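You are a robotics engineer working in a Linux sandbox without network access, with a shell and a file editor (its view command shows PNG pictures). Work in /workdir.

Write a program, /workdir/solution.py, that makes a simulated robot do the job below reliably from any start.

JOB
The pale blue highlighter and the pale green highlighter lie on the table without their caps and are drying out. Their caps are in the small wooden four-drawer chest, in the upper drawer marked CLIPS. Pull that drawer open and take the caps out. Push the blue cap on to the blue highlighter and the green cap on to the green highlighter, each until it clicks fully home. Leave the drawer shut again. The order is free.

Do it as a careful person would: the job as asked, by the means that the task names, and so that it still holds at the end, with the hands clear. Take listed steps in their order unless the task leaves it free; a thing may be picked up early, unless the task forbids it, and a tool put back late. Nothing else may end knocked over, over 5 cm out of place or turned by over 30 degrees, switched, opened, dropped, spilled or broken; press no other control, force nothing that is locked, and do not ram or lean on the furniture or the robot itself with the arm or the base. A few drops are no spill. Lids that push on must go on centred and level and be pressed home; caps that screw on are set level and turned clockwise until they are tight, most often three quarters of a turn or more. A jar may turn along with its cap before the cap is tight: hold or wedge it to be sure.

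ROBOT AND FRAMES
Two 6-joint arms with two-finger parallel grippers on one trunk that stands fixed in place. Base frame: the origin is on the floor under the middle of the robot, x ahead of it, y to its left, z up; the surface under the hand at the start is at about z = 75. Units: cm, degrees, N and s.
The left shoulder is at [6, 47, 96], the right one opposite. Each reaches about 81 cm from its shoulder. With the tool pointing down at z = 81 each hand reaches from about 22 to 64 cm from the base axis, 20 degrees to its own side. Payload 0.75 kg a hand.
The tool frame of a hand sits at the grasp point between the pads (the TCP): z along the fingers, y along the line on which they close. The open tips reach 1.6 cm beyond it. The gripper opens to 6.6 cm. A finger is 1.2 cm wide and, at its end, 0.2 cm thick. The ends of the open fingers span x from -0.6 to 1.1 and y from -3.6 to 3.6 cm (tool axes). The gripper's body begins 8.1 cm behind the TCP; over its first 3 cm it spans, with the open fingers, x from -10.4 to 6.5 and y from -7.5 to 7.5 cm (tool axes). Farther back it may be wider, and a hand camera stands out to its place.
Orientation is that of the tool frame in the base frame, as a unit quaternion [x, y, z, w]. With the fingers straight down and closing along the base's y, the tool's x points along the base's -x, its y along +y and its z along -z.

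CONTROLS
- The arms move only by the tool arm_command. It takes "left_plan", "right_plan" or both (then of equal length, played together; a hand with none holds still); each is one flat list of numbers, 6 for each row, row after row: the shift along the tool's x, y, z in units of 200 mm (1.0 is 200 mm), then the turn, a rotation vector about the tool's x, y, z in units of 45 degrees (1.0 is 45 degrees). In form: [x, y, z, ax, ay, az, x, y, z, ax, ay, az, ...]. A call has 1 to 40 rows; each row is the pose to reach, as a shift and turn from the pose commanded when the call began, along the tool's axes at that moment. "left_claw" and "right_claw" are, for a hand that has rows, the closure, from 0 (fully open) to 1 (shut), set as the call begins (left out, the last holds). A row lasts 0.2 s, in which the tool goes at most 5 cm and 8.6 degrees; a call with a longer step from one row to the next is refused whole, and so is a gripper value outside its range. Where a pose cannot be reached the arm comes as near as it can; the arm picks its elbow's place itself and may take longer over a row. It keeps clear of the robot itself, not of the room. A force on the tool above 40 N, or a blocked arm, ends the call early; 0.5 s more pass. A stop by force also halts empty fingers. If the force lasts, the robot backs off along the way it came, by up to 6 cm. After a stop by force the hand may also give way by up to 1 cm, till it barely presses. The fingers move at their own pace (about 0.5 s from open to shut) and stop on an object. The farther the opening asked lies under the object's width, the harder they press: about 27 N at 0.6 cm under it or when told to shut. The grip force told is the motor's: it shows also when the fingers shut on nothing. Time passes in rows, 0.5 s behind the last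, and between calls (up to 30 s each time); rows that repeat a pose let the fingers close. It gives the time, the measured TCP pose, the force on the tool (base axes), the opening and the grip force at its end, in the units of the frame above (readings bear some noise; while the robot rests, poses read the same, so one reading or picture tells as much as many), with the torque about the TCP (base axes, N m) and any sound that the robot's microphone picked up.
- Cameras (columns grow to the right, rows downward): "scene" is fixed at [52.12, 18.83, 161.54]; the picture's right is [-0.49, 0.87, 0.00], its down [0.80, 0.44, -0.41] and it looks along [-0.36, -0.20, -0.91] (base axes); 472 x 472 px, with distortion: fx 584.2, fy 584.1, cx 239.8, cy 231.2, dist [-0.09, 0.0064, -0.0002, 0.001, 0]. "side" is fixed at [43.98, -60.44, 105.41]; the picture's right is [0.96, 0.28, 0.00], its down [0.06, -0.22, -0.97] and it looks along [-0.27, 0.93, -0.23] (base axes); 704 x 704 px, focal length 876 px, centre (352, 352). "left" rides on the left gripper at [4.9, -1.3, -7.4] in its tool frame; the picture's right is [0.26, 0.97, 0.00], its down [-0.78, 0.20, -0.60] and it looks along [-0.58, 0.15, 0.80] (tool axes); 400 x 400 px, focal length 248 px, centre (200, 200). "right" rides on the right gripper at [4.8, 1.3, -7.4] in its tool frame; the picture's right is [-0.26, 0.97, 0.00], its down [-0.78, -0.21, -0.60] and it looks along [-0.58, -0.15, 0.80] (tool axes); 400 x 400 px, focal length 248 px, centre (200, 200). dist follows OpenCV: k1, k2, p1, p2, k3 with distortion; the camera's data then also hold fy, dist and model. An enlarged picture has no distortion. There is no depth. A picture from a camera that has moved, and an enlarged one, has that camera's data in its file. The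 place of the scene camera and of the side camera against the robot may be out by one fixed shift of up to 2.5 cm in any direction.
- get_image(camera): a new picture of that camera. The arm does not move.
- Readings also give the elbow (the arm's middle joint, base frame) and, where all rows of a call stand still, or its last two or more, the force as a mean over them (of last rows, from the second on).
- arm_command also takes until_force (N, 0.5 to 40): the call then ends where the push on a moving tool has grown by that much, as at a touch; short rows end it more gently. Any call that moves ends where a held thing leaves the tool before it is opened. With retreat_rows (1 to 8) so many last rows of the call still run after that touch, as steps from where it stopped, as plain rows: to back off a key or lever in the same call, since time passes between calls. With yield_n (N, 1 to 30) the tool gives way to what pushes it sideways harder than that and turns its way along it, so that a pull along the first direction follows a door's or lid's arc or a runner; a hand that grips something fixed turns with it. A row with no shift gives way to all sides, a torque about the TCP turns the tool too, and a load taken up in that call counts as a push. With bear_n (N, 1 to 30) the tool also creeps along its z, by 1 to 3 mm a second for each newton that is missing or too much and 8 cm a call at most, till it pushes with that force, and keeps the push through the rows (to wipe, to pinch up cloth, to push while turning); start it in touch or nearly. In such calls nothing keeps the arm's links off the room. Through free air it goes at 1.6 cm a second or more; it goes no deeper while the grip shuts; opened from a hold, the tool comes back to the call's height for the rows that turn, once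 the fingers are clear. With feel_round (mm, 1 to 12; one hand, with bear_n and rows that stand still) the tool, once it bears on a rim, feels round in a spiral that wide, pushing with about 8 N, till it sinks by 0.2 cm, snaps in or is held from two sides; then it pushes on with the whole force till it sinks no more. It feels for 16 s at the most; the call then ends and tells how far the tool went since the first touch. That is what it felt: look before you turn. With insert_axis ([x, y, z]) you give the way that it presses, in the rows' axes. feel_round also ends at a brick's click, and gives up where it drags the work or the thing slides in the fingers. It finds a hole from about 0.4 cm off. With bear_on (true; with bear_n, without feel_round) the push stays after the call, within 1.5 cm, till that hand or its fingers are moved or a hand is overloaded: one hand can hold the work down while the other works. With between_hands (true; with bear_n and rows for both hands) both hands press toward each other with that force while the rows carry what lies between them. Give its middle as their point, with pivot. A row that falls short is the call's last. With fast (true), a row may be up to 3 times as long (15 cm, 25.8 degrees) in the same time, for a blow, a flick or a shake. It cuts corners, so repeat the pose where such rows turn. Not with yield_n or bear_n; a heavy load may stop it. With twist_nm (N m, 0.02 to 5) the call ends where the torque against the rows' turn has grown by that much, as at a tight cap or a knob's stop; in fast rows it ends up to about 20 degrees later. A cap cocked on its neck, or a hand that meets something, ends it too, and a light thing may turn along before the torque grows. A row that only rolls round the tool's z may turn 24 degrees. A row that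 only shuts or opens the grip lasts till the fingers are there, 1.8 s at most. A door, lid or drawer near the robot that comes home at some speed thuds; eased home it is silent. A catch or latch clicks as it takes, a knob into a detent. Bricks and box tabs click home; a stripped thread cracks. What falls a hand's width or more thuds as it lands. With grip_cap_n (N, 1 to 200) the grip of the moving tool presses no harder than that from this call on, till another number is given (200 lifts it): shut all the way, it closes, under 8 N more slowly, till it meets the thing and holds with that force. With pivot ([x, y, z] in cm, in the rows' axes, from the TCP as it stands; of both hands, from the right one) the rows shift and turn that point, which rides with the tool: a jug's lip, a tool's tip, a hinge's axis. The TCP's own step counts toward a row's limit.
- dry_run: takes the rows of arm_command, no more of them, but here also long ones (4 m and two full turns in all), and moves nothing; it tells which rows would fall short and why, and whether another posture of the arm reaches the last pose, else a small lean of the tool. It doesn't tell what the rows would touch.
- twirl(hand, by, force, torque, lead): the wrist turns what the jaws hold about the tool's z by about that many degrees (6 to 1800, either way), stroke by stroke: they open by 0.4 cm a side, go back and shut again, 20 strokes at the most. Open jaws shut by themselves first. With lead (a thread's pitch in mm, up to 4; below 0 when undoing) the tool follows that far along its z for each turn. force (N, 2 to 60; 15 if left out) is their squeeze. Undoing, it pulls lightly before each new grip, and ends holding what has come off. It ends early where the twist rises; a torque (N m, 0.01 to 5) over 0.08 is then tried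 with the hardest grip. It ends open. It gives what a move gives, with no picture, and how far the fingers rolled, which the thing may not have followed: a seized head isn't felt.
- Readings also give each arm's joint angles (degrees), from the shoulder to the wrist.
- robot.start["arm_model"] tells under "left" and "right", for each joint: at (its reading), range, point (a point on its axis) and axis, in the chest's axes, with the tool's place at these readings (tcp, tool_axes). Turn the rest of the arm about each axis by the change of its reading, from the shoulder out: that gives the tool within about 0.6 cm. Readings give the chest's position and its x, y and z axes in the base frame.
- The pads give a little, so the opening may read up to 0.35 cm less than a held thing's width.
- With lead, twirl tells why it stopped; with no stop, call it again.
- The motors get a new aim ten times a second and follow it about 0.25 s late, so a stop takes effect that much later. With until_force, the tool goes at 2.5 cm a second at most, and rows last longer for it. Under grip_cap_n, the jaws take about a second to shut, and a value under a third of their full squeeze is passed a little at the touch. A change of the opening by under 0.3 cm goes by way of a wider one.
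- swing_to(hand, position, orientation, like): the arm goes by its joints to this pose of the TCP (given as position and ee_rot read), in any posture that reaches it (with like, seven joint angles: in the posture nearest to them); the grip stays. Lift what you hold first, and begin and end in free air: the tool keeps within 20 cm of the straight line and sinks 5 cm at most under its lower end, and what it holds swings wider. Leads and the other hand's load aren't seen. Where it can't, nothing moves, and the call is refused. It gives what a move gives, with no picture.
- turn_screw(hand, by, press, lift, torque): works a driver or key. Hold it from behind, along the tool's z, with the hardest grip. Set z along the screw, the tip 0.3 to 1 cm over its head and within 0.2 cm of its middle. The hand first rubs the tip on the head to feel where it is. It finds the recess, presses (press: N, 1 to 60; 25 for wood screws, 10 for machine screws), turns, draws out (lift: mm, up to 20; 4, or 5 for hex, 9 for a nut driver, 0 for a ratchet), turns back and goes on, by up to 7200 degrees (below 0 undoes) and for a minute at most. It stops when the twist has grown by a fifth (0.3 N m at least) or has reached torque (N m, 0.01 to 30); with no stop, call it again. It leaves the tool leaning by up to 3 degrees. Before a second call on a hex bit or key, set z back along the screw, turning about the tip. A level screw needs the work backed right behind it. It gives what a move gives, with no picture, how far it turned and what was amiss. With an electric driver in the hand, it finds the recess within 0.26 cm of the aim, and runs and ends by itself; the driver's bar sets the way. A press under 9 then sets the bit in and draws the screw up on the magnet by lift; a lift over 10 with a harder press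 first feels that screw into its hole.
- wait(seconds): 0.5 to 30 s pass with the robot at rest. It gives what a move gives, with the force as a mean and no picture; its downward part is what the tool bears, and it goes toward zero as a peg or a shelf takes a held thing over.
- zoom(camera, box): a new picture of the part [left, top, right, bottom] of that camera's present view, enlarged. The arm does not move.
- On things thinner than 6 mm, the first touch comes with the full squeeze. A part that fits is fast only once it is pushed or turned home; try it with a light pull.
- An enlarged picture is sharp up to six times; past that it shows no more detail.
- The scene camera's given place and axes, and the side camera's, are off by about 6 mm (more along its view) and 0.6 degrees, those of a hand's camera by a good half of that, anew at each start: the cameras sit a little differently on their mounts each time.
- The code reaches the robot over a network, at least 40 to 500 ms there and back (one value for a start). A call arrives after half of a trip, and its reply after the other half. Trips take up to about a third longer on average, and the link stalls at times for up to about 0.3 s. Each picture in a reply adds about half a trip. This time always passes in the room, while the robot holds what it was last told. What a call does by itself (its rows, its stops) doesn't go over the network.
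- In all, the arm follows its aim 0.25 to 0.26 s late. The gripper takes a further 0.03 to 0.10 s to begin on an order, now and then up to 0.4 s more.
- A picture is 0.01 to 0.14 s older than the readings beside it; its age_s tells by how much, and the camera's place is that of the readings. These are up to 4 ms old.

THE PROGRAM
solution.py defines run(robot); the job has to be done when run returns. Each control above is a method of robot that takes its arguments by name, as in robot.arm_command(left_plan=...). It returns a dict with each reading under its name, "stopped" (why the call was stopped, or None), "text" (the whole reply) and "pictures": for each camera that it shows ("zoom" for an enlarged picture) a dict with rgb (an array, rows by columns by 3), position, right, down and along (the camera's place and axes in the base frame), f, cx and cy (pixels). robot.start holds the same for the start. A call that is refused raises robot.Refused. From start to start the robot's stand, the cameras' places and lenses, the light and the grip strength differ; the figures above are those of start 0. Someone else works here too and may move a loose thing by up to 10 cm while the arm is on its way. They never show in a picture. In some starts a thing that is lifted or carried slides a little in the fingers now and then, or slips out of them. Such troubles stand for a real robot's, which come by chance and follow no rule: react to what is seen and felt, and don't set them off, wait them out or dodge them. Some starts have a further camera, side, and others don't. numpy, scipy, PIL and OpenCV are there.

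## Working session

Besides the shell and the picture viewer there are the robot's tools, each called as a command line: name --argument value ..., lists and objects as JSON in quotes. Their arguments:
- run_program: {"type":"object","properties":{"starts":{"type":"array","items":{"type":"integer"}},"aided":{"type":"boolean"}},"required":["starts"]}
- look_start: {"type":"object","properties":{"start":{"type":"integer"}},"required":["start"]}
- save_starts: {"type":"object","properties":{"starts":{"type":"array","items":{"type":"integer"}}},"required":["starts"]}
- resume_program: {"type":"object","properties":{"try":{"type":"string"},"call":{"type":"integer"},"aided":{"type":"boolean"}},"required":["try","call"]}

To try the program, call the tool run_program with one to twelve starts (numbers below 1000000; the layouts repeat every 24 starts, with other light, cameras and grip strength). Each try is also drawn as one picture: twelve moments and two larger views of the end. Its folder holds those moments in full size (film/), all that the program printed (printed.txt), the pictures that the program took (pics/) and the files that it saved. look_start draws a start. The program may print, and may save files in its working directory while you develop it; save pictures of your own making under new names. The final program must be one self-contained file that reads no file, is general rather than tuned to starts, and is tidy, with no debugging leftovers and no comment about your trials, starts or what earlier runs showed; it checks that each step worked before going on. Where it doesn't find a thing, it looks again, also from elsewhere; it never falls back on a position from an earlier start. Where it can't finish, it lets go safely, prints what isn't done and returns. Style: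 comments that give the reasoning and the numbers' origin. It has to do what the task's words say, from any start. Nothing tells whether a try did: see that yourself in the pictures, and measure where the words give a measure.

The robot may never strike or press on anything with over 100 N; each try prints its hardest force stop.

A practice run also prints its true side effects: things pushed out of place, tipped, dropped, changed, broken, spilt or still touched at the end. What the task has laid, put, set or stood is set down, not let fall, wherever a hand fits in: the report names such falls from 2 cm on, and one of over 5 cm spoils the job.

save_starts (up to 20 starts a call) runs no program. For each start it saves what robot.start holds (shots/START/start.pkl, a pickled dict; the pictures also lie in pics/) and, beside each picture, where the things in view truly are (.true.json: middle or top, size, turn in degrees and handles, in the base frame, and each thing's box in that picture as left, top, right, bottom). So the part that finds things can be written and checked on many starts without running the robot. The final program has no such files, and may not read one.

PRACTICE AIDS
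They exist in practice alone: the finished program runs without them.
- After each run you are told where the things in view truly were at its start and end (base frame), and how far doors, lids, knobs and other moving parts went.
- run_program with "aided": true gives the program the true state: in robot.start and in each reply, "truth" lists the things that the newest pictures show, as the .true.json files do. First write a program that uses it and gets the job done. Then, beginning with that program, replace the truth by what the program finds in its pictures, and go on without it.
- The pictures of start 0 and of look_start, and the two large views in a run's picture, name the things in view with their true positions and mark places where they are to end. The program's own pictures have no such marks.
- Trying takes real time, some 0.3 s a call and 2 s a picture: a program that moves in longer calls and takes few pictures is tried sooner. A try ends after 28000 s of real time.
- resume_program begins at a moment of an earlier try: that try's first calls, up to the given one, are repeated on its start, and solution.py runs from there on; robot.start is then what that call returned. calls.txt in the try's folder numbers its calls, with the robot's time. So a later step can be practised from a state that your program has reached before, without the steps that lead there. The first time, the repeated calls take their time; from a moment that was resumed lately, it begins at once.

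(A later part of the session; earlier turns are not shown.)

```bash
cd /workdir/dev; cat p2_shapes.py p3_arm.py
```

```text
# ---------------------------------------------------------------- shapes (measured in enlarged pictures)

TABLE = 75.0


def box(xs, ys, zs):
    return np.array([(x, y, z) for x in xs for y in ys for z in zs], float)


def stacked(*sections):
    """A convex solid through cross-sections, each given as (z, corners in x and y)."""
    return np.array([(x, y, z) for z, corners in sections for x, y in corners])


def circle(diameter):
    around = np.radians(np.arange(0, 360, 15))
    return diameter / 2 * np.c_[np.cos(around), np.sin(around)]


def octagon(*corners):
    return [(i * x, j * y) for x, y in corners for i in (-1, 1) for j in (-1, 1)]


# Pen and cap share one frame once the cap is home: its origin is at the pen's shoulder and the cap's mouth, z runs
# from the pen's tail to the cap's closed end, x across the thin way and y across the wide way.
THIN, WIDE, BARREL, NOSE, CAP_LENGTH = 1.2, 1.5, 9.05, 2.13, 3.6
OCTAGON, CAP_END = octagon((THIN / 2, 0.34), (0.26, WIDE / 2)), octagon((0.42, 0.55), (0.18, WIDE / 2))
FACETS = (0, 40, 90, -40)  # the ways in which the octagon's pairs of flats face
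PEN = [stacked((-BARREL, OCTAGON), (-0.04, OCTAGON)),
       box((-THIN / 2, THIN / 2), (-WIDE / 2, WIDE / 2), (-0.04, 0)),
       stacked((0, circle(0.84)), (1.15, circle(0.84)), (1.58, circle(0.52))),
       box((-0.12, 0.12), (-0.2, 0.2), (1.58, NOSE))]
CAP = [stacked((0, OCTAGON), (2.75, OCTAGON), (CAP_LENGTH, CAP_END))]
CAPPED = [stacked((-BARREL, OCTAGON), (2.75, OCTAGON), (CAP_LENGTH, CAP_END))]

# The chest's frame has its origin at the foot of the front's middle, x into the chest, y to the left and z up.
CHEST = box((0, 15), (-12.5, 12.5), (0, 15))
COLUMN, ROW = 6.1, 7.2  # the drawers lie this far to either side of the middle, and this far above each other
LABEL_Z, KNOB_Z = 12.88, 10.5  # of the upper drawers: the label's middle and that of the knob's head
LABEL = box((-0.08,), (-2.5, 2.5), (-0.75, 0.75))
LABELS = [LABEL + (0, y, z) for y in (-COLUMN, COLUMN) for z in (LABEL_Z, LABEL_Z - ROW)]
TRAVEL, DRAWER_FLOOR = 11.0, 8.2
FRONT, TRAY = box((0, 0.65), (-5.7, 5.7), (7.85, 14.3)), box((0.65, 12), (-5.5, 5.5), (7.85, 13.5))
RIMS, TOP = [box((0.65, 12), (5.1 * side, 5.5 * side), (13.5,)) for side in (-1, 1)], CHEST[1::2]  # lit from above

TIP = np.array([0.42, 0.0, 1.61])  # the middle of the fingers' ends in the tool frame


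def fingers(opening):
    """In the tool frame: the fingers' ends, which have straight edges, and hulls round their roots."""
    def solid(side, *levels):  # each level: the way back from the tip, the way back that sets its width, thickness
        return np.array([(x, side * (opening / 2 + y), TIP[2] - back) for back, spread, thick in levels
                         for x in (-0.07 - 0.35 * spread, 0.91 + 0.2 * spread) for y in (0.1 * back, thick)])
    return ([solid(side, (0, 0, 0.15), (4, 4, 1.98)) for side in (-1, 1)],
            [solid(side, (3.7, 3.7, 1.85), (5, 5.5, 2.4), (6.2, 6.6, 2.6), (9, 6, 2.7)) for side in (-1, 1)])


# ---------------------------------------------------------------- the arms

class Trouble(Exception):
    """A step did not work out."""


class Arm:
    """One arm with its hand and camera. Its poses are as its own motors read them, which is up to 2 cm and 6 degrees
    from the truth; so whatever it must meet exactly is found with its own camera from close by."""

    JOINTS = [0, 1, 3, 4, 5, 6]  # the readings' third entry is no joint
    # Degrees by which each joint's aim must lead before it turns down or up. Friction and weight set them, so they
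    # change with the posture and are learnt anew from every move; these are their means over the table.
    LEADS = np.array([[-0.17, -1.5, -0.35, -0.1, -0.45, -0.25], [0.13, 0.6, 0.48, 0.3, -0.1, 0.1]])
    STIFFNESS = np.array([3.0, 3.7, 6.0, 1.0, 2.1, 1.0])  # N m for each degree that it leads by more
    SPARE = np.array([15, 15, 33, 15, 15, 22])  # degrees that each joint may need for a correction of 5 cm and 10 degrees
    FULL = 6.6  # the widest opening

    def __init__(self, robot, side, team):
        self.robot, self.side, self.team = robot, side, team
        self.model = {key: np.array(value) for key, value in robot.start["arm_model"][side].items()}
        self.trunk = np.array(robot.start["chest position"], float)
        # The robot stops 5 degrees short of a joint's end and keeps the elbow bent by 15; the aim leads by 2 more.
        self.limits = self.model["range"][self.JOINTS].T + np.array([[7, 7, 19, 7, 7, 7], [-7] * 6])
        self.note(robot.start)
        self.aim, self.leads = self.tool, self.LEADS.copy()
        self.lens = Picture(robot.start["pictures"][side])
        self.mount = inverse(self.tool) @ self.lens.frame  # the camera's frame in the tool's
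        self.still, self.heard = True, ""

    def call(self, control, **arguments):
        """Calls a control of the robot, and lets both arms take note of the reply."""
        try:
            reply = getattr(self.robot, control)(**arguments)
        except self.robot.Refused as refusal:
            raise Trouble(f"the robot refused a call ({refusal})") from refusal
        for arm in self.team:
            arm.heard += str(reply.get("heard", ""))
            if "left_position" in reply:
                arm.note(reply)
                arm.still = control == "wait"
        return reply

    def note(self, reply):
        self.tool = pose(reply[self.side + "_position"], Rotation.from_quat(reply[self.side + "_ee_rot"]).as_matrix())
        self.joints = np.array(reply[self.side + "_joint angles"], float)[self.JOINTS]
        self.opening = reply[self.side + "_opening"]

    def kinematics(self, joints):
        """The tool's pose at these joint angles, and how it shifts and turns with each."""
        frame, lines = pose(self.trunk), []
        for value, k in zip(joints, self.JOINTS):
            axis, point = unit(self.model["axis"][k]), self.model["point"][k]
            lines.append((frame[:3, :3] @ axis, carry(frame, point)))
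            rotation = turn(axis * (value - self.model["at"][k]))
            frame = frame @ pose(point - rotation @ point, rotation)
        tool = frame @ pose(self.model["tcp"], self.model["tool_axes"].T)
        axes, points = np.array(lines).transpose(1, 0, 2)
        return tool, np.vstack([np.radians(np.cross(axes, tool[:3, 3] - points)).T, axes.T])

    def follow(self, path):
        """The joint angles, and their effects on the tool, along a path of poses."""
        joints, states = self.joints, []
        for goal in path:
            for _ in range(3):
                tool, effect = self.kinematics(joints)
                joints = joints + np.clip(joint_turns(effect, difference(goal, tool)), -10, 10)
            states.append((joints, effect))
        return states

    def spare(self, joints):
        """How far the joints are from their limits, as a share of what a large correction may need."""
        return np.min(np.array([joints - self.limits[0], self.limits[1] - joints]) / self.SPARE)

    def route(self, goal, pace):
        """Poses on the straight way to the goal, turning the long way round where the wrist's stop bars the short,
        and the joints' states there; or None."""
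        shift, short = np.split(difference(goal, self.tool), 2)
        size = np.linalg.norm(short)
        for rotation in [short] + ([short * (1 - 360 / size)] if size > 45 else []):
            count = int(np.ceil(max(np.linalg.norm(shift) / pace, np.linalg.norm(rotation) / 6, 1)))
            path = [moved(self.tool, shift * share, rotation * share) for share in np.linspace(0, 1, count + 1)]
            states = self.follow(path)
            spares = np.array([self.spare(joints) for joints, _ in states])
            if (spares > min(spares[0] - 0.02, 0)).all() and np.abs(difference(goal, self.kinematics(states[-1][0])[0])).max() < 0.5:
                return path, states
        return None

    def reaches(self, goal, spare=0.0):
        """Whether the arm gets there with that much to spare; and with the wrist bent, or it would move coarsely."""
        route = self.route(goal, 5.0)
        return route is not None and min(self.spare(route[1][-1][0]), abs(route[1][-1][0][4]) / 30) > spare

    def rows(self, aims):
        steps = [inverse(self.aim) @ aim for aim in aims]
        return [float(value) for step in steps for value in np.r_[step[:3, 3] / 20, turn_vector(step[:3, :3]) / 45]]

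    def play(self, aims, opening=None, partner_aims=None):
        """Sends poses as rows; and as many for the other arm, if they are given."""
        plans = [(self, aims)] + [(arm, partner_aims) for arm in self.team if partner_aims and arm is not self]
        for first in range(0, len(aims), 40):
            order = {arm.side + "_plan": arm.rows(plan[first:first + 40]) for arm, plan in plans}
            if opening is not None:
                order[self.side + "_claw"] = float(np.clip(1 - opening / self.FULL, 0, 1))
            reply = self.call("arm_command", **order)
            for arm, plan in plans:
                arm.aim = plan[:first + 40][-1]
                if reply["stopped"] or np.linalg.norm(arm.aim[:3, 3] - arm.tool[:3, 3]) > 7:
                    arm.aim = arm.tool  # after a stop, or out of reach, the robot aims where the arm has got to
            if self.aim is self.tool:
                break
        return reply

    def rest(self):
        """Lets the arms come to a stand and reads them again: they creep by a millimetre after a move."""
        if not self.still:
            self.call("wait", seconds=0.5)

    def strain(self, force, point):
        """The shift and turn of the aim at which the resting arm would bear on the point with that force."""
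        effect = self.follow([self.tool])[0][1]
        load = np.r_[np.degrees(force), np.cross(point - self.tool[:3, 3], force)] / 100
        return effect @ (effect.T @ load / self.STIFFNESS)

    def move(self, goal, pace=2.0, opening=None):
        """Goes straight to the goal at so many cm a row. Each joint's aim leads by what the joint needs to move."""
        route = self.route(goal, pace)
        if route is None:  # the robot would silently aim at the nearest pose instead, and all later rows would be off
            raise Trouble(f"a pose is out of the {self.side} arm's reach")
        path, states = route
        first, effect = states[0]
        lead, anchor, way, aims = np.clip(self.lag(effect), *self.leads), first, np.zeros(6), []
        for place, (joints, effect) in zip(path[1:], states[1:]):
            going = np.abs(joints - anchor) > 0.04
            way, anchor = np.where(going, np.sign(joints - anchor), way), np.where(going, joints, anchor)
            lead = np.select([way < 0, way > 0], self.leads, lead)
            aims.append(moved(place, *np.split(effect @ lead, 2)))
        reply = self.play(spread_out(self.aim, aims + aims[-1:]), opening)
        if not reply["stopped"]:
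            joints, effect = self.follow([self.tool])[0]
            lag = self.lag(effect)
            # A joint that went shows its lead; one that stayed shows only that its lead is greater.
            shown = (np.abs(joints - first) > 0.1) & going | (way * (lag - lead) > 0)
            self.leads += 0.7 * (lag - self.leads) * (shown & np.array([way < 0, way > 0]))
            self.leads = np.sort(np.clip(self.leads, self.LEADS - 1.5, self.LEADS + 1.5), axis=0)
        return reply

    def lag(self, effect):
        return joint_turns(effect, difference(self.aim, self.tool))

    def push(self, shift, pace=0.5):
        """Shifts the aim itself, so that a force that the hand already exerts is kept."""
        count = int(np.ceil(max(np.linalg.norm(shift) / pace, 1)))
        return self.play([moved(self.aim, np.multiply(shift, k / count)) for k in range(1, count + 1)])

    def grip(self, opening):
        """Sets the fingers and waits for them: they need up to 0.5 s to begin and 0.5 s to go."""
        if self.play([self.aim] * 5, opening)["stopped"]:  # a stop halts them, and friction alone can set one off
            self.play([self.aim] * 5, opening)

    def relax(self):
        """Sets the aim anew, to one that moves no joint. Rows count from the aim, so this clears any error in our record of it."""
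        self.leads = self.LEADS.copy()
        aim = moved(self.tool, *np.split(self.follow([self.tool])[0][1] @ self.leads.mean(0), 2))
        self.call("swing_to", hand=self.side, position=aim[:3, 3].tolist(), like=np.insert(self.joints, 2, 0).tolist(),
                  orientation=Rotation.from_matrix(aim[:3, :3]).as_quat().tolist())
        self.aim = aim

    def look(self, at=None):
        """A picture from the hand, enlarged round the given points if there are any."""
        self.rest()
        if at is None:
            data = self.call("get_image", camera=self.side)["pictures"][self.side]
        else:
            self.lens.frame = self.tool @ self.mount
            data = self.call("zoom", camera=self.side, box=window(self.lens, at))["pictures"]["zoom"]
        picture = Picture(data)
        picture.frame = self.tool @ self.mount
        picture.hidden = [carry(self.tool, solid) for part in fingers(self.opening) for solid in part]
        return picture

    def learn_mount(self, views):
        """Finds where the camera really sits from where the fingers show in views, given as (picture, opening)."""
        camera = self.mount[:3, 3]

        def fingers_frame(x):
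            return pose(camera + x[:3], turn(x[3:])) @ pose(-camera)

        def sights(x, margin):
            result = []
            for picture, opening in views:
                ends, roots = fingers(opening)
                own = copy.copy(picture)
                own.frame, own.hidden = self.mount, [carry(fingers_frame(x), root) for root in roots]
                result.append(Sight(own, ends, darkness, 0.08, margin))
            return result

        fit, x = None, np.zeros(6)
        for margin, reaches in ((14, (28, 20, 14, 10)), (6, (10, 6, 4, 3))):
            fit = Fit(sights(x, margin), lambda v: [fingers_frame(v)] * len(views), [0.35] * 6, reaches, x)
            x = fit.x
        if fit.share.mean() < 0.4:
            return False
        self.mount = inverse(fit.frames[0]) @ self.mount
        return True


def joint_turns(effect, motion):
    return np.linalg.solve(effect.T @ effect + 1e-4 * np.eye(6), effect.T @ motion)


def spread_out(start, aims):
    """The poses, with more put between those that lie too far apart for one row (5 cm, 8.6 degrees)."""
    result = []
    for aim in aims:
        shift, rotation = np.split(difference(aim, start), 2)
        count = int(np.ceil(max(np.linalg.norm(shift) / 4.5, np.linalg.norm(rotation) / 8, 1)))
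        result += [moved(start, shift * k / count, rotation * k / count) for k in range(1, count + 1)]
        start = aim
    return result


def window(picture, points):
    """The square part of a picture that holds the points, enlarging six times at most."""
    pixels = np.clip(picture.project(np.reshape(points, (-1, 3))), 0, picture.size)
    low, high = pixels.min(0), pixels.max(0)
    size = int(np.clip((high - low).max(), picture.size / 6 + 1, picture.size - 1))
    left, top = np.clip((low + high - size) / 2, 0, picture.size - size).astype(int).tolist()
    return [left, top, left + size, top + size]
```

```bash
cd /workdir/dev; cat p4_find.py p5_plan.py
```

```text
# ---------------------------------------------------------------- finding the chest

def spot_chest(picture):
    """The chest's frame, roughly, where the picture best matches a wooden front with four paper labels; or None."""
    wood = [(0, y, z) for y in (-11.5, -10, -2, 0, 2, 10, 11.5) for z in np.arange(1, 14.1, 1.45)]
    wood += [(0, side * COLUMN + y, LABEL_Z - row + z) for side in (-1, 1) for row in (0, ROW)
             for y in (-2, 2) for z in (-4.5, -1.7, 1.5)]
    paper = [label.mean(0) + (0, y, 0) for label in LABELS for y in np.linspace(-2, 2, 7)]
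    beside = [(0, y, z) for y in (-13.7, 13.7) for z in range(0, 13, 2)] + [(-1, y, -0.7) for y in range(-12, 13, 2)]
    points = np.vstack([wood, paper, beside])
    pattern = np.repeat([1.0, 0.3, 0.0], [len(wood), len(paper), len(beside)])
    image = woodness(cv2.GaussianBlur(picture.rgb, (0, 0), 2.5))
    hidden = picture.mask(picture.hidden, 4)
    places = picture.frame[:3, 3] * (1, 1, 0) + box(np.arange(6, 40, 1.0), np.arange(-22, 22, 0.8), TABLE + np.arange(-4, 4.1))
    best, found = 0.62, None
    for yaw in (-20, -10, 0, 10, 20):
        pixels = picture.project(places[:, None] + points @ turn(Z * yaw).T)
        column, row = np.clip(pixels, 0, picture.size - 1).astype(int).transpose(2, 0, 1)
        score = correlation(image[row, column], pattern, picture.inside(pixels) & ~hidden[row, column])
        if score.max() > best:
            best, found = score.max(), pose(places[score.argmax()], turn(Z * yaw))
    return found


def correlation(values, pattern, seen):
    """Of each row of values with the pattern, over the part seen, and marked down where that part is small."""
    count = seen.sum(-1, keepdims=True) + 1e-6
    a, b = ((v - (v * seen).sum(-1, keepdims=True) / count) * seen for v in (values, pattern))
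    return (a * b).sum(-1) / np.sqrt((a * a).sum(-1) * (b * b).sum(-1) + 1e-6) * seen.mean(-1) ** 0.4


def paper(rgb):
    """Paper against wood, with the lettering (strokes of under 9 px) filled in."""
    return cv2.morphologyEx(blueness(rgb), cv2.MORPH_CLOSE, np.ones((9, 9), np.uint8))


def chest_sights(picture, chest, column, out):
    """Sights of the labels and outlines that move with the drawer, and of those that stay with the chest."""
    drawer = chest @ pose((-out, column, 0))
    hidden = [carry(chest, box((0, 17), (-14, 14), (15, 20)))]  # the top has no outline against the table
    if carry(inverse(drawer), picture.frame[:3, 3])[0] < -4:
        moving, fixed = [Sight(picture, [LABEL + Z * LABEL_Z], paper, 0.03)], []
    else:  # from above, the label is seen edgewise, but the drawer's rims and the front edge of the top show well
        moving = [Sight(picture.without([carry(chest, TOP), carry(drawer, FRONT)]), RIMS, brightness, 0.01)] if out > 1 else []
        fixed = [Sight(picture.without([carry(chest, TOP * (1.1, 1.1, 1) + X)]), [TOP], brightness, 0.01)]
    if out > 1:
        hidden.append(carry(drawer, box((0, out), (-6.3, 6.3), (7.2, 15))))
        moving.append(Sight(picture.without([carry(chest, CHEST)]), [FRONT, TRAY], woodness, 0.015))
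    rest = picture.without(hidden)
    labels = [label for label in LABELS if not np.allclose(label.mean(0)[1:], (column, LABEL_Z))]
    return moving, fixed + [Sight(rest, [label], paper, 0.03) for label in labels] + [Sight(rest, [CHEST], woodness, 0.012)]


def fit_chest(picture, chest, column, out, play):
    """The fit of the chest, with its frame last and with how far the upper drawer in that column stands out (.out).

    The chest is believed to be there, give or take 0.9 cm, and the drawer to be out by so much, give or take play.
    """
    knob = pose((0, 0, KNOB_Z))
    for slack in (0.9, 0.4):  # twice, since what hides what depends on the place
        moving, fixed = chest_sights(picture, chest, column, out)
        start, believed = chest @ pose((-out, column, KNOB_Z)), out

        def place(x):
            drawer = nudged(start, x) @ inverse(knob)
            return [drawer] * len(moving) + [drawer @ pose((believed + x[6], -column, 0))] * len(fixed)

        fit = Fit(moving + fixed, place, [2, 2, 2, 5, 5, 5, play], narrowing(picture, start[:3, 3], slack))
        chest, out = fit.frames[-1], out + fit.x[6]
    # The drawer is what the hand goes for, so a good fit of all the rest must not make up for a bad one of it.
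    fit.out, fit.overall = out, min(fit.overall, fit.share[:len(moving)] @ fit.seen[:len(moving)] / max(fit.seen[:len(moving)].sum(), 1))
    show(fit, "chest")
    return fit


def chest_fits(picture, chest, column, out, play):
    """Fits from the belief; then from places within 6 cm of it, since from another posture the arm reads the chest's
    place differently; then, if the drawer may have moved, from all along its travel."""
    yield fit_chest(picture, chest, column, out, play)
    moving, fixed = chest_sights(picture, chest, column, out)
    drawer = chest @ pose((-out, column, 0))
    shifts, axes = grid((6, 6, 3), (0.3, 0.3, 0.75)), toward(picture, carry(drawer, Z * KNOB_Z))
    scores = sum(weight * sight.scores(frame, shifts @ axes.T, 0.3)
                 for sights, frame, weight in ((moving, drawer, 4), (fixed, chest, 1)) for sight in sights)
    for shift in rivals(shifts, scores, 5):
        yield fit_chest(picture, moved(chest, axes @ shift), column, out, play)
    for other in np.arange(0, TRAVEL + 0.1) if play > 0.3 else ():
        yield fit_chest(picture, chest, column, other, play)


def word_likeness(picture, label, word):
    """How well the ink on a label (given by the frame at its middle) correlates with the word in block letters."""
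    ys, zs = np.meshgrid(np.linspace(2.2, -2.2, 132), np.linspace(0.56, -0.56, 34))
    sheet = picture.resample(brightness(picture.rgb), carry(label, np.stack([0 * ys, ys, zs], -1)))
    ink = cv2.morphologyEx(sheet, cv2.MORPH_BLACKHAT, np.ones((9, 9), np.uint8))
    letters = []
    for letter in word:  # the labels are typewritten, so all letters take up the same room
        cell = np.zeros((60, 70), np.uint8)
        cv2.putText(cell, letter, (20, 45), cv2.FONT_HERSHEY_SIMPLEX, 1.4, 255, 3)
        left, top, width, height = cv2.boundingRect(cell)
        margin = max(4, 14 - width // 2)
        letters.append(cv2.resize(cell[top:top + height, left - margin:left + width + margin], (20, 30), interpolation=cv2.INTER_AREA))
    written = np.pad(np.hstack(letters), 4).astype(np.float32)
    return max(cv2.matchTemplate(cv2.GaussianBlur(ink, (0, 0), 1.5),
                                 cv2.GaussianBlur(cv2.resize(written, (width, height), interpolation=cv2.INTER_AREA), (0, 0), 1.5),
                                 cv2.TM_CCOEFF_NORMED).max() for width in range(70, 120, 2) for height in range(20, 34, 2))


# ---------------------------------------------------------------- finding pens and caps

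class Thing:
    """A pen or a cap at some place."""

    def __init__(self, shape, frame, tint=np.nan):
        self.shape, self.frame, self.tint = shape, frame, tint
        self.middle, self.bounds = carry(frame, middle_of(shape)), (frame, np.vstack(shape))
        self.high = self.middle[2] > TABLE + DRAWER_FLOOR / 2  # in the drawer, not on the table


class Seen(Thing):
    """A thing as one picture shows it."""

    def __init__(self, sight, guess, spread, slack):
        picture, shape = sight.picture, sight.solids
        middle = pose(middle_of(shape))
        self.fit = Fit([sight], lambda x: [nudged(guess @ middle, x) @ inverse(middle)], spread,
                       narrowing(picture, carry(guess, middle[:3, 3]), slack))
        super().__init__(shape, self.fit.frames[0])
        self.share, self.seen = self.fit.share[0], self.fit.seen[0]
        rim = picture.project(carry(self.frame, outline(picture, shape, self.frame)[0]))
        self.whole = self.seen > 0.88 * len(rim) and picture.inside(rim, 5).all()  # else its ends cannot be told apart
        body = picture.rgb[picture.mask([carry(self.frame, shape[0])], -1) & ~sight.blocked]
        body = body[body.max(-1) < 250]  # overexposed parts have lost their hue
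        self.tint = np.log(body[:, 2].sum() / body[:, 1].sum()) if len(body) > 8 else np.nan  # blue over green


def middle_of(shape):
    return (np.vstack(shape).min(0) + np.vstack(shape).max(0)) / 2


def end_for_end(shape):
    return pose(middle_of(shape), turn(X * 180)) @ pose(-middle_of(shape))


def swung(thing, yaws):
    """The thing's frame turned about the vertical through its middle."""
    return [pose(thing.middle, turn(Z * yaw)) @ pose(-thing.middle) @ thing.frame for yaw in yaws]


LYING = [turn(Z * yaw) @ turn(Y * 90) for yaw in range(0, 360, 6)]
STANDING = [turn(Z * yaw) for yaw in range(0, 180, 30)]


def search(picture, mask, ground, kinds, measure):
    """The things that rest on the ground (a frame with z up) and fill the mask. Kinds are (shape, ways to rest)."""
    hidden = picture.mask(picture.hidden, 3)
    mask, things = mask & ~hidden, []
    camera = carry(inverse(ground), picture.frame[:3, 3])
    for _ in range(8):
        pixels = np.argwhere(mask)[:, ::-1]
        pixels = pixels[::max(len(pixels) // 1200, 2)] + 0.5
        rays = np.c_[(pixels - picture.centre) / picture.f, np.ones(len(pixels))] @ (ground[:3, :3].T @ picture.frame[:3, :3]).T
        rays = rays[rays[:, 2] < -0.6 * np.linalg.norm(rays, axis=1)]  # a flatter view tells too little
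        if len(rays) < 10:
            break
        filled = np.where(hidden, 0.5, cv2.GaussianBlur(mask.astype(np.float32), (0, 0), 1.0))
        tried = []
        for shape, ways in kinds:
            corners = shape[0][:8] * (0.8, 0.8, 0)
            low, high = np.vstack(shape)[:, 2].min(), shape[0][:, 2].max()
            inner = np.vstack([corners[k % 2::2] + Z * z for k, z in enumerate(np.linspace(low + 0.2, high - 0.2, 8))])
            inner = np.vstack([inner] + [solid.mean(0) for solid in shape[2:] for _ in range(3)]) - middle_of(shape)
            height = -(np.vstack(shape) - middle_of(shape)).dot(ways[0][2]).min()
            places = camera + rays * ((height - camera[2]) / rays[:, 2:])
            scores = np.array([sample(filled, picture.project(carry(ground, places[:, None] + inner @ axes.T)), 0).mean(-1)
                               for axes in ways])
            # An upright cap fills its patch however it is turned, and a pen nearly so with its ends swapped.
            best = scores.max(1).argmax()
            for way in range(len(ways)) if ways is STANDING else (best, best - len(ways) // 2):
                if scores[way].max() > 0.7:
                    guess = ground @ pose(places[scores[way].argmax()], ways[way]) @ pose(-middle_of(shape))
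                    spread = [0.7, 0.7, 0.7, 2, 2, 20] if ways is STANDING else [0.7, 1, 1, 10, 5, 3]
                    tried.append(Seen(Sight(picture, shape, measure, 0.02), guess, spread, 0.6))
        if not tried:
            break
        best = max(tried, key=lambda thing: thing.seen * (thing.share - 0.4))
        if best.share > 0.7 and best.whole:
            things.append(best)
        mask = mask & ~picture.mask([carry(best.frame, solid) for solid in best.shape], 4)
    return things


def on_table(picture):
    """Pens and caps on the table: pale things much brighter than the table on both sides of them."""
    rgb = cv2.GaussianBlur(picture.rgb, (0, 0), 1.0)
    size = int(3.8 * picture.f / (picture.frame[2, 3] - TABLE)) | 1
    around = cv2.morphologyEx(brightness(rgb), cv2.MORPH_OPEN, cv2.getStructuringElement(cv2.MORPH_ELLIPSE, (size, size)))
    mask = (brightness(rgb) - around > 0.4) & (coolness(rgb) > -0.15)
    return search(picture, mask, pose(Z * TABLE), [(PEN, LYING), (CAPPED, LYING), (CAP, LYING), (CAP, STANDING)], brightness)


def in_drawer(picture, drawer):
    """Caps in the open drawer: what is not wood-coloured, seen through its open top."""
    image = coolness(cv2.GaussianBlur(picture.rgb, (0, 0), 1.2))
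    inside = picture.mask([carry(drawer, box((0.7, TRAVEL), (-5.1, 5.1), (13.5,)))]) & ~picture.mask(picture.hidden, 3)
    if not inside.any():
        return []
    mask = inside & (image > np.median(image[inside]) + 0.17)
    return search(picture, mask, drawer @ pose(Z * DRAWER_FLOOR), [(CAP, STANDING), (CAP, LYING)], coolness)


# ---------------------------------------------------------------- room for the hands

BODY = box((-10.4, 6.5), (-7.5, 7.5), (-11.1, -8.1))  # the gripper's body, as the robot's data give it
CAMERA = box((3, 7), (-3, 3), (-9.4, -5.6))
WRIST = box((-4.5, 4.5), (-4.5, 4.5), (-26, -11))


def hand_points(opening):
    """Points all over a hand, in the tool frame; close together on the fingers, which go into tight places."""
    points = [box(*np.linspace(part.min(0), part.max(0), count).T) for part, count in ((BODY, 6), (CAMERA, 3), (WRIST, 4))]
    for part in fingers(opening):
        for solid in part:
            levels = solid.reshape(-1, 4, 3)
            rings = np.concatenate([np.linspace(a, b, 8) for a, b in zip(levels, levels[1:])])
            points += [rings.reshape(-1, 3), (rings[:, 1] + rings[:, 3]) / 2]
    return np.vstack(points)


def room(tools, points, obstacles):
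    """The least distance of points that ride with any of these poses from obstacles, given as (frame, box)."""
    points, least = np.vstack([carry(tool, points) for tool in tools]), np.inf
    for frame, solid in obstacles:
        local = carry(inverse(frame), points)
        beyond = np.maximum(solid.min(0) - local, local - solid.max(0))
        least = min(least, (np.linalg.norm(np.maximum(beyond, 0), axis=1) + np.minimum(beyond.max(1), 0)).min())
    return least


def hand_boxes(tool):
    return [(tool, part) for part in (BODY, CAMERA, WRIST, box((-2.2, 2.2), (-3.5, 3.5), (-8.1, -2.5)), box((-1, 1.5), (-2, 2), (-2.5, 1.6)))]


def furniture(chest, column, out):
    """The chest with what stands on it, its drawer, and the robot's own stand."""
    drawer = chest @ pose((-out, column, 0))
    return ([(pose(), box((-50, 16.5), (-100, 100), (0, 87))), (chest, box((-2, 0), (-7, 7), (2.5, 4)))]
            + [(chest, part) for part in (CHEST, box((2, 15), (-12.5, 12.5), (0, 17.5)), box((4.3, 15), (-12.5, 12.5), (0, 21)))]
            + [(drawer, part) for part in (FRONT, box((-2, 0), (-0.75, 0.75), (9.7, 11.3)), box((0, 12), (-5.5, 5.5), (7.4, 7.6)),
                                           box((0, 12), (-5.5, -5.1), (7.8, 13.5)), box((0, 12), (5.1, 5.5), (7.8, 13.5)))])


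def table(height):
    return pose(), box((-100, 200), (-200, 200), (0, height))


def tips_at(point, axes):
    return pose(point - axes @ TIP, axes)


def vantage(arm, target, distance, axes):
    """The pose from which the camera sees the target at that distance, just over the gap between the fingers."""
    camera = arm.mount[:3, 3]
    return pose(target - axes @ (camera + distance * unit(TIP + X - camera)), axes)


def upright(frame):
    return abs(frame[2, 2]) > 0.7


def spread_over(shape):
    return box(*np.linspace(np.vstack(shape).min(0), np.vstack(shape).max(0), 5).T)


def grips(thing, for_joining):
    """Ways to take a thing, each as the hand's pose, the width between the pads, and how good it is in itself."""
    frame = thing.frame
    if upright(frame):
        for spin, lean, roll in box(range(0, 360, 90), (20, 15, 25), (0, -6, 6, -10, 10, -14, 14, -18, 18)):
            axes = frame[:3, :3] @ turn(X * 180 * (frame[2, 2] > 0)) @ turn(Z * spin)
            # Held a little off its middle, a cap close to a wall leaves the fingers more room. So does a roll, but
            # then the pads swing the cap's foot over the floor as they shut.
            tool = tips_at(thing.middle + 0.15 * axes[:, 0], axes @ turn(X * roll) @ turn(-Y * lean))
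            yield tool, THIN if spin % 180 else WIDE, 0.2 * tool[1, 0] - 0.2 * (spin % 180 > 0) - 0.02 * abs(roll) - 0.004 * abs(lean - 20), (spin, lean, roll)
        return
    # For the joining, the end that is to meet the other hand goes to the camera's side of the fingers, where it can
    # be seen, and the hand leans away from it, so that the two cameras stay apart.
    point = carry(frame, Z * (0.7 if thing.shape is CAP else -1.6)) if for_joining else thing.middle
    leans = (30, 20) if for_joining else (0, 15, -15, 30, -30)
    spins = (0,) if for_joining else (0, 180) + (90, 270) * (thing.shape is CAP)
    for spin, lean, roll in box(spins, leans, (0, -10, 10, -20, 20)):
        axes = turn(Z * (heading(frame[:3, 2]) + spin)) @ turn(X * roll) @ turn(-Y * lean) @ np.diag([1.0, -1.0, -1.0])
        worth = -0.01 * abs(roll) - 0.004 * abs(lean - leans[0]) - 0.3 * (spin % 180 > 0)
        yield tips_at(point - Z * 0.3, axes), CAP_LENGTH if spin % 180 == 90 else WIDE, worth, (spin, lean, roll)


def way_up(tool):
    """The way on which a hand comes and leaves: leaning as it does itself, and so clear of a wall beyond its tips."""
    across = unit(tool[:3, 0] * (1, 1, 0))
    return unit(Z - 0.7 * (tool[:3, 2] @ across) * across)


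def squared(frame):
    """A thing's frame in the tool's, once the shut pads have centred it and turned its flats parallel to them."""
    normals = np.array([frame[:3, :3] @ turn(Z * facet)[:, 0] for facet in FACETS] + [frame[:3, 2]])
    across = normals[np.abs(normals[:, 1]).argmax()]
    across = across * np.sign(across[1])
    middle = carry(frame, Z * carry(inverse(frame), TIP)[2])
    return pose(middle * (1, 0, 1), turn(unit(np.cross(across, Y) + 1e-9) * angle(across, Y))) @ pose(-middle) @ frame
```

```bash
cd /workdir/dev; sed -n 1,420p p6_task.py
```

```text
# ---------------------------------------------------------------- the job

COLOURS = ("blue", "green")
OPEN = TRAVEL - 0.7  # with the drawer out by less, the chest leaves no room for a finger behind the caps
END_GRIP = tips_at(Z * 2.3, turn(X * 180) @ turn(-Y * 20))  # on a cap, a centimetre short of the other hand's fingers


class Job:
    """The left hand works the drawer and holds the caps; the right hand holds the pens."""

    def __init__(self, robot):
        self.robot, self.team = robot, []
        self.team += [Arm(robot, side, self.team) for side in ("left", "right")]
        self.left, self.right = self.team
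        self.chest, self.column, self.out = None, -COLUMN, 0.0
        self.views = []  # poses of the left hand, newest first, each with where the chest was read from there
        self.divide = {"left": -0.07, "right": -0.07}  # the tint between green and blue, for each hand's camera
        self.held = {}  # for each hand that holds something: its shape, and its frame in the tool frame
        self.origins = {}  # for each hand: how what it holds lay before
        self.bridge, self.twist = pose(), np.eye(3)
        self.colour = None  # the one being worked on
        self.homes = {}  # for each colour: where the pen lay when it was first taken up
        self.strays = {}  # for each colour whose cap has been disturbed: where on the table it was last, or None
        self.others = []  # what else was on the table at the last look
        self.capped = set()
        self.setbacks, self.chance = 0, np.random.default_rng(1)

    # ------------------------------------------------------------ getting about

    def other(self, arm):
        return self.team[arm is self.left]

    def obstacles(self):
        return furniture(self.chest, self.column, self.out) if self.chest is not None else []

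    @property
    def drawer(self):
        return self.chest @ pose((-self.out, self.column, 0))

    def on_table(self, x, y, height=0):
        return carry(self.chest, (x, y, 0)) * (1, 1, 0) + Z * (TABLE + height)

    def holding(self, arm):
        """The frame of what the hand holds, as that arm reads it."""
        return arm.tool @ self.held[arm][1]

    def whim(self):
        """A little chance for the choice among near equals, so that what has failed is not just done over again."""
        return min(self.setbacks, 3) * self.chance.random()

    def check_hands(self):
        lost = [arm for arm in self.held if arm.opening < 0.7]
        for arm in lost:
            if self.held.pop(arm)[0] is CAP:
                x, y, _ = carry(inverse(self.drawer), arm.tool[:3, 3])
                self.strays[self.colour] = None if x > -1 and abs(y) < 7 else arm.tool[:3, 3] * (1, 1, 0) + Z * TABLE
        if lost:
            raise Trouble(f"it slipped out of the {lost[0].side} hand")

    def travel(self, arm, goal, opening=None):
        """Goes to the goal, over the top if the straight way passes anything more closely than its ends do."""
        points = hand_points(max(arm.opening, opening or 0))
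        if arm in self.held:
            points = np.vstack([points, carry(self.held[arm][1], np.vstack(self.held[arm][0]))])
        obstacles = self.obstacles() + [table(TABLE)] + hand_boxes(self.other(arm).tool)
        needed = min(3.0, room([arm.tool, goal], points, obstacles) - 0.3)
        ways = []
        for height in min(arm.tool[2, 3], goal[2, 3]) + np.array([0, 4, 8, 12, 16, 20]):
            stops = [arm.tool] + [moved(end, Z * (height - end[2, 3])) if end[2, 3] < height else end for end in (arm.tool, goal)] + [goal]
            if all(arm.route(stop, 5.0) for stop in stops[1:]):
                path = [moved(a, *np.split(difference(b, a) * share, 2)) for a, b in zip(stops, stops[1:]) for share in np.linspace(0, 1, 9)]
                free = room(path, points, obstacles)
                # Turning far, the hand's body swings wide; so the way across must then be well clear.
                swing = room(path[9:18], points, self.obstacles()) if np.linalg.norm(difference(goal, arm.tool)[3:]) > 40 else np.inf
                ways.append((min(free - needed, swing - 3), free, stops))
                if ways[-1][0] > 0:
                    break
        _, free, stops = max(ways, key=lambda way: way[0], default=(0, -np.inf, None))
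        dbg("   travel", arm.side, round(needed, 1), [round(way[1], 1) for way in ways])
        if free < min(needed, 0):
            raise Trouble(f"there is no free way for the {arm.side} arm")
        for stop in [stop for before, stop in zip(stops, stops[1:]) if stop is not before]:
            stopped = arm.move(stop, 2.5, opening)["stopped"]
            self.check_hands()
            if stopped:
                raise Trouble(f"the {arm.side} arm was stopped on its way")
            opening = None

    def park(self, arm):
        """Takes the arm off the part of the table where the pens lie, if it is there."""
        side = carry(inverse(self.chest), arm.tool[:3, 3])[1]
        if side < -8 if arm is self.left else side > -44:
            x, y, z = (-8, -3, 24) if arm is self.left else (-4, -50, 18)
            self.travel(arm, pose(self.on_table(x, y, z), hand_axes(-90, 0)))

    def calibrate(self, arm, places):
        """Learns the camera's place on the hand. The dark fingers need something lighter behind them for that."""
        views = []
        for place in places:
            self.travel(arm, place, 3.0)
            arm.grip(3.0)
            views.append((arm.look(), arm.opening))
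            arm.grip(arm.FULL)
            views.append((arm.look(), arm.opening))
            if arm.learn_mount(views):
                return
        raise Trouble(f"the {arm.side} camera does not show its fingers clearly")

    # ------------------------------------------------------------ the drawer

    def see_chest(self, play=0.02):
        """Updates the chest's place from a new picture, and tells whether it was near where it was expected."""
        picture, tool = self.left.look(), self.left.tool
        _, chest = min(self.views, key=lambda view: np.linalg.norm(difference(view[0], tool) / (1, 1, 1, 5, 5, 5)) // 3, default=(None, self.chest))
        fit = best_of(chest_fits(picture, chest, self.column, self.out, play), 0.9)
        dbg("chest", difference(fit.frames[-1], pose()), round(fit.out, 2), round(fit.overall, 2))
        if fit.overall > 0.7:
            self.chest, self.out = fit.frames[-1], fit.out
            self.views.insert(0, (tool, self.chest))
        return fit.overall > 0.7

    def lose_chest(self):
        self.left.move(self.left.tool @ pose(-Z * 4))
        self.views = []
        raise Trouble("the chest is not where it was")

    def spot(self, place):
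        """Looks for the chest from that place, and tells whether it shows."""
        self.travel(self.left, place, self.left.FULL)
        chest = spot_chest(self.left.look())
        if chest is not None:
            self.chest, self.views = chest, []
        return chest is not None

    def look_from_above(self, play, lean=10, distance=22):
        """Brings the left camera over the open drawer, and tells whether the chest shows from there."""
        axes = turn(Z * heading(self.chest[:3, 0])) @ turn(-Y * lean) @ hand_axes(-90, 0)
        self.travel(self.left, vantage(self.left, carry(self.drawer, (6, 0, 11)), distance, axes), self.left.FULL)
        return self.see_chest(play)

    def find_chest(self):
        # An open drawer spoils the pattern of the front; but then the chest is known, and cannot have gone far.
        if self.out > 1 and any(self.look_from_above(2.0, *view) for view in ((10, 26), (25, 28), (0, 30))):
            return
        for x, y, yaw in ((24, 16, 0), (24, 2, -10), (24, 32, 15), (34, 16, 0), (28, -4, -25)):
            if (self.spot(pose((x, y, 105), hand_axes(yaw, 28)))
                    and self.spot(pose(self.on_table(-12.6, -1, 27), hand_axes(heading(self.chest[:3, 0]), 32)))
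                    and self.see_chest(2.0 if self.out > 1 else 0.02)):
                if self.out > 1:  # its label was read before it was opened
                    return
                labels = [self.chest @ pose((0, column, LABEL_Z)) for column in (-COLUMN, COLUMN)]
                likeness = [word_likeness(self.left.look(carry(label, LABEL * 1.4)), label, "CLIPS") for label in labels]
                dbg("CLIPS", np.array(likeness))
                if max(likeness) > max(min(likeness) + 0.1, 0.55):
                    self.column = (-COLUMN, COLUMN)[np.argmax(likeness)]
                    return
            self.views = []
        raise Trouble("no chest with an upper drawer marked CLIPS was found")

    def slide_drawer(self, goal):
        """Takes the knob, slides the drawer till it is out by so much, and lets go."""
        left = self.left

        def at_knob(back):  # leaning, so that the fingers, which widen toward the hand, stay off the drawer's front
            return self.drawer @ tips_at((-1.25, 0, KNOB_Z - 0.6), hand_axes(0, 30)) @ pose(-Z * back)

        self.put_back(left)
        if not self.views:
            self.find_chest()
        if self.right.tool[1, 3] > self.on_table(0, -20)[1]:
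            self.park(self.right)
        self.travel(left, at_knob(9), 4.5)
        for back, play in ((5, 0.5), (2, 0.1), (0, 0.02)):
            if not self.see_chest(play):
                self.lose_chest()
            left.move(at_knob(back), 1.0)
        if self.see_chest() and np.linalg.norm((at_knob(0) - left.tool)[:3, 3]) > 0.2:
            left.move(at_knob(0))
        left.grip(0)
        if not 0.8 < left.opening < 1.8:  # the knob's head is 1.5 across, and the pads give
            left.grip(4.5)
            left.move(at_knob(9))
            raise Trouble("the fingers missed the knob")
        way, begin = -unit(self.chest[:3, 0] * (1, 1, 0)), left.tool
        near, beyond = (goal, goal) if goal else (1.0, -0.4)  # it is eased home; the soft arm gives way by 0.4 cm
        if goal or self.out > near:
            left.move(moved(begin, way * (near - self.out)), 0.6)  # 3 cm a second leaves the caps standing
        left.push(way * (beyond - self.out - (left.tool - begin)[:3, 3] @ way), 0.2 if goal else 0.08)
        self.out = float(np.clip(self.out + (left.tool - begin)[:3, 3] @ way, 0, TRAVEL))
        dbg("slid", difference(left.tool, begin), left.opening)
        left.grip(4.5)
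        left.move(left.tool @ pose(-Z * 7))
        if not self.see_chest(play=1.0) or abs(self.out - goal) > (1.0 if goal else 0.3):
            raise Trouble("the drawer has not gone all the way")

    def open_drawer(self):
        if not self.views:
            self.find_chest()
        if self.out < OPEN:
            self.slide_drawer(TRAVEL)

    # ------------------------------------------------------------ finding pens and caps

    def sort(self, arm, things):
        """Names things of one kind by their colours. Two side by side set the divide, whatever the camera's cast."""
        things = sorted((thing for thing in things if np.isfinite(thing.tint)), key=lambda thing: -thing.seen * thing.share ** 4)[:2]
        if len(things) == 2 and abs(things[0].tint - things[1].tint) > 0.08:
            self.divide[arm.side] = (things[0].tint + things[1].tint) / 2
        return {COLOURS[int(thing.tint < self.divide[arm.side])]: thing for thing in reversed(things)}

    def look_in_drawer(self):
        left = self.left
        for _ in range(2):  # a hand may have pushed it in a little
            self.open_drawer()
            if not self.look_from_above(0.6):
                self.lose_chest()
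            if self.out > OPEN:
                break
        caps = in_drawer(left.look(carry(self.drawer, TRAY)), self.drawer)
        for cap in caps: show(cap.fit, "cap"); dbg("cap", carry(inverse(self.drawer), cap.middle), cap.frame[:3, 2], round(cap.share, 2), round(cap.tint, 2))
        return left, caps

    def looker(self, place):
        return self.left if carry(inverse(self.chest), place)[1] > -14 else self.right

    def look_at_table(self, place):
        arm = self.looker(place)
        goal = vantage(arm, place, 33, hand_axes(-90, -25 if arm is self.right else 5))
        if not arm.reaches(goal):
            return arm, []
        self.put_back(arm)
        if arm is self.left and self.out > 1:
            self.slide_drawer(0)  # it hides that part of the table
        self.park(self.other(arm))
        self.travel(arm, goal, arm.FULL)
        things = on_table(arm.look())
        for pen in things: show(pen.fit, "pen"); dbg("table", arm.side, len(pen.shape), pen.shape is CAP, pen.middle, pen.frame[:3, 2], round(pen.share, 2), pen.seen, round(pen.tint, 2))
        return arm, things

    def examine(self, arm, cap):
        """The cap turned as an enlarged picture shows it, or None. Only its facets tell how it is turned and which
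        end is which; its place is better known from what it rests on."""
        sight = CloseSight(arm.look(cap.middle + box(*[(-2.3, 2.3)] * 3)), CAP)
        ways = box((0,), range(0, 180, 20), (0,)) if upright(cap.frame) else box((0, 180), FACETS, (0,))
        tried = []
        for flip, spin, _ in ways:
            axes = cap.frame[:3, :3] @ turn(X * flip) @ turn(Z * spin)
            guesses = [pose(cap.middle, turn(Z * yaw) @ axes) @ pose(-middle_of(CAP))
                       for yaw in ((-7, 0, 7) if upright(cap.frame) else range(-40, 41, 5))]
            guess = sight.sweep(guesses, toward(sight.picture, cap.middle), (0.35, 0.35, 1.5), (0.07, 0.07, 0.75))[0]
            tried.append(Seen(sight, guess, [1, 1, 1, 1.5, 1.5, 5], 0.15))
        # A fit that has moved far has taken a shadow for part of the cap. In doubt, it lies the way that is easy to take.
        best = max(tried, key=lambda thing: thing.share - 0.03 * np.linalg.norm(thing.middle - cap.middle) + 0.02 * thing.frame[1, 2])
        show(best.fit, "examine"); dbg("examine", best.middle - cap.middle, best.frame[:3, 2], round(heading((inverse(self.chest) @ best.frame)[:3, 0])), np.array([thing.share for thing in tried]))
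        return Thing(CAP, moved(best.frame, cap.middle - best.middle), cap.tint) if best.share > 0.55 else None

    def find(self, shape):
        """The thing of that shape in the present colour, and what else lies near it."""
        # The first view takes in all the bare table beside the chest; the others show what the fingers hid, and beyond.
        places = [self.on_table(x, y) for x, y in ((-0.5, -23), (-8, -17), (-8, -30), (6, -26), (-3, -40), (-3, -54), (-8, -6), (-8, 6))]
        last = self.strays.get(self.colour) if shape is CAP else carry(self.homes[self.colour], Z * -3) if shape is CAPPED else None
        if last is not None:  # the left hand has the poorer view, and must shut the drawer first
            places.sort(key=lambda place: np.linalg.norm(place - last) + 8 * (self.looker(place) is self.left))
        if shape is CAP:
            places.insert(0 if last is None else 4, None)  # the drawer
        for place in places:
            arm, things = self.look_in_drawer() if place is None else self.look_at_table(place)
            found = self.sort(arm, [thing for thing in things if thing.shape is shape and thing.share > 0.8]).get(self.colour)
            others = [thing for thing in things if thing is not found]
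            if place is not None:
                self.others = others
            if found and shape is CAP:
                if place is not None:
                    self.strays[self.colour] = found.middle
                found = self.examine(arm, found)
            if found:
                return found, others
        raise Trouble(f"the {self.colour} {'cap' if shape is CAP else 'highlighter'} was not found")

    # ------------------------------------------------------------ taking up and setting down

    def choose_grip(self, arm, thing, others, for_joining, bound_for=None):
        """The hand's pose in the thing's frame, and the opening, that leave the most room on the way down; or None."""
        obstacles = self.obstacles() + [other.bounds for other in others]
        obstacles.append(table(carry(thing.frame, np.vstack(thing.shape))[:, 2].min() - 0.65))  # the soft arm may brush it
        options = []
        for tool, width, worth, what in grips(thing, for_joining):
            for opening in width + np.array([1.9, 1.4, 0.9]):
                free = room([moved(tool, way_up(tool) * up) for up in (0, 1.5, 3, 6)], hand_points(opening), obstacles)
                if free > 0.05:
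                    options.append((worth + min(free, 0.5) + 0.12 * (opening - width) + 0.05 * self.whim(), tool, width, opening, (what, round(free, 2))))
                if free > 0.5:
                    break
        for _, tool, width, opening, what in sorted(options, key=lambda option: -option[0])[:80]:
            closing = np.vstack([hand_points(gap) for gap in np.arange(width, opening, 0.4)])  # no wall may be caught
            there = tool if bound_for is None else moved(tool, (bound_for - thing.frame)[:3, 3], Z * (heading(bound_for[:3, 2]) - heading(thing.frame[:3, 2])))
            # The chest's place comes from the left arm, and the two arms' readings differ by up to 3 cm.
            clear = arm is self.left or room([tool], spread_over([BODY]), self.obstacles()) > 3
            if (clear and room([tool], closing, obstacles) > 0 and arm.reaches(tool, 0.2) and arm.reaches(there, 0.2)
                    and arm.reaches(moved(tool, way_up(tool) * 9))):
                dbg("grip", arm.side, what, opening)
                return inverse(thing.frame) @ tool, opening
        return None

    def fetch(self, shape):
        """Takes up a pen with the right hand or a cap with the left, in the grip that the joining needs."""
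        for _ in range(3):
            thing, others = self.find(shape)
            taker = self.left if upright(thing.frame) else self.right
            grip = self.choose_grip(taker, thing, others, True)
            if not grip:
                self.rearrange(taker, thing, others)
                continue
            self.pick(taker, thing, others, *grip)
            if shape is CAP and taker is self.right:
                self.hand_over()
            return
        raise Trouble("it cannot be taken in the right grip")

    def free_places(self, arm, thing, grip):
        """Free places on the table to which the arm can bring the thing, turning it about the vertical only."""
        homes = [Thing(CAPPED, home) for colour, home in self.homes.items() if colour != self.colour or thing.shape is CAP]
        obstacles = self.obstacles() + [other.bounds for other in homes + self.others]
        spots = box((-10, -7, -4, -1, 2, 5, 8), range(-42, -12, 3), range(0, 360, 30))
        turned = [0 if upright(thing.frame) else angle(turn(Z * yaw) @ thing.frame[:3, 2], Y) for yaw in spots[:, 2]]
        for x, y, yaw in spots[np.argsort(np.hypot(spots[:, 0], spots[:, 1] + 24) + 0.05 * np.array(turned))]:
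            height = thing.middle[2] - carry(thing.frame, np.vstack(thing.shape))[:, 2].min()
            place = pose(self.on_table(x, y, height), turn(Z * yaw)) @ pose(-thing.middle) @ thing.frame
            if (room([place], spread_over(thing.shape), obstacles) > 2.5 and room([place @ grip], hand_points(4), obstacles) > 1
                    and arm.reaches(place @ grip, 0.2)):
                yield Thing(thing.shape, place)

    def rearrange(self, taker, thing, others):
        """Moves a thing that has come to lie awkwardly to where the taker can get it, with whichever hand can do so."""
        for helper in (self.right, self.left) if not thing.high else (self.left, self.right):
            grip = self.choose_grip(helper, thing, others, False)
            for place in self.free_places(helper, thing, grip[0]) if grip else ():
                if self.choose_grip(taker, place, self.others, True):
                    dbg("station", carry(inverse(self.chest), place.middle), place.frame[:3, 2])
                    self.pick(helper, thing, others, *grip)
                    self.origins[helper] = place.frame @ inverse(thing.frame) @ self.origins[helper]
                    return self.put_down(helper, place.frame @ grip[0] @ self.held[helper][1])
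        if self.out < 1 or thing.high:
            raise Trouble("there is no room for the fingers")
        self.slide_drawer(0)

    def track(self, arm, thing, slack, hidden):
        """The thing found anew within slack of where it was; or None."""
        picture = arm.look(carry(thing.frame, np.vstack(thing.shape))[:, None] + box(*[(-slack - 0.5, slack + 0.5)] * 3)).without(hidden)
        sight = CloseSight(picture, CAP) if thing.shape is CAP else Sight(picture, thing.shape, brightness, 0.02)
        guess = sight.sweep(swung(thing, (-4, 0, 4)), toward(picture, thing.middle), [slack] * 3, (0.08, 0.08, 0.3))[0]
        thing = Seen(sight, guess, [1, 1, 1, 2, 2, 4] if thing.shape is CAP else [1, 1, 1, 3, 3, 0.1], 0.3)
        show(thing.fit, "track"); dbg("track", thing.middle, round(thing.share, 2), thing.seen, round(thing.tint, 2))
        return thing if thing.share > (0.55 if thing.shape is CAP else 0.8) else None

    def realign(self, arm, things):
        """Things on the table as the arm reads them from here. From another posture it misread them all alike, by up to 5 cm."""
        picture = arm.look()
        sights = [Sight(picture, thing.shape, brightness, 0.02) for thing in things]
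        shifts = grid((6, 6, 2), (0.25, 0.25, 1)) @ toward(picture, things[0].middle).T
        shift = shifts[sum(sight.scores(thing.frame, shifts, 0.5) for sight, thing in zip(sights, things)).argmax()]
        for sight, thing in zip(sights, things):
            found = Seen(sight, moved(thing.frame, shift), [1, 1, 1, 5, 3, 3], 0.7)
            show(found.fit, "realign"); dbg("realign", shift, found.middle - thing.middle - shift, round(found.share, 2), found.seen, round(found.tint, 2), round(thing.tint, 2))
            if thing is not things[0] and (found.seen < 30 or thing.shape is CAP):  # too little shows to judge by
                yield Thing(thing.shape, moved(thing.frame, shift))
            elif found.share < 0.7 or abs(found.tint - thing.tint) > 0.15:  # the two colours' tints are 0.25 apart
                raise Trouble("things no longer lie as they were seen")
            else:
                yield Thing(thing.shape, moved(thing.frame, found.middle - thing.middle))

    def close_on(self, arm, thing, hidden, grip, opening, way, slack):
        """Comes at the thing from that way, looking again at every stage, and grips it. Only the hand's place follows
        what is seen: turned, it would lose the room that was planned for it, and the pads square the thing anyway."""
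        first = thing
        try:
            for distance, slack in ((5, slack), (2.5, 1.2), (0, 0.6), (0, 0.6), (0, 0.4), (None, 0.4)):
                thing = self.track(arm, thing, slack, [solid + thing.middle - first.middle for solid in hidden])
                if thing is None:
                    raise Trouble("it is no longer where it was seen")
                point = carry(inverse(first.frame), carry(first.frame @ grip, TIP))
                goal = moved(first.frame @ grip, carry(thing.frame, point) - carry(first.frame, point))
                dbg("   miss", difference(thing.frame @ grip, arm.tool))
                if distance is None or np.linalg.norm(carry(goal, TIP) - carry(arm.tool, TIP)) < 0.22:
                    break
                stopped = arm.move(moved(goal, way * distance), 1.0, opening)["stopped"]
                self.check_hands()
                if stopped or (arm.tool - goal)[:3, 3] @ way > distance + 0.8:
                    raise Trouble("something is in the fingers' way")
            arm.grip(0)
            dbg("shut", arm.opening)
            if not 0.9 < arm.opening < (WIDE if opening < CAP_LENGTH else CAP_LENGTH) + 0.02:
                arm.grip(opening)
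                raise Trouble("the fingers missed it")
        except Trouble:
            arm.move(moved(arm.tool, way * 8))
            raise
        self.held[arm] = thing.shape, squared(inverse(arm.tool) @ thing.frame)

    def pick(self, arm, thing, others, grip, opening):
        self.put_back(arm)
        if not thing.high or arm is self.right:
            self.park(self.other(arm))
        way = way_up(thing.frame @ grip)
        self.travel(arm, moved(thing.frame @ grip, way * 9), max(opening, 4.5))
        if not thing.high:
            thing, *others = self.realign(arm, [thing] + others)
        self.close_on(arm, thing, [carry(other.frame, other.shape[0]) for other in others], grip, opening, way, 2 if thing.high else 1.2)
        self.origins[arm] = self.holding(arm)
        if thing.shape is PEN:
            self.homes.setdefault(self.colour, self.origins[arm])
        arm.move(moved(arm.tool, way * 7 if thing.high else Z * 3), 1.0)
        self.check_hands()

    def put_down(self, arm, place):
        """Lowers what the hand holds at the place, given as the thing's own frame, till it rests, and lets go."""
        self.park(self.other(arm))
        self.travel(arm, moved(place @ inverse(self.held[arm][1]), Z * 3.5))
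```

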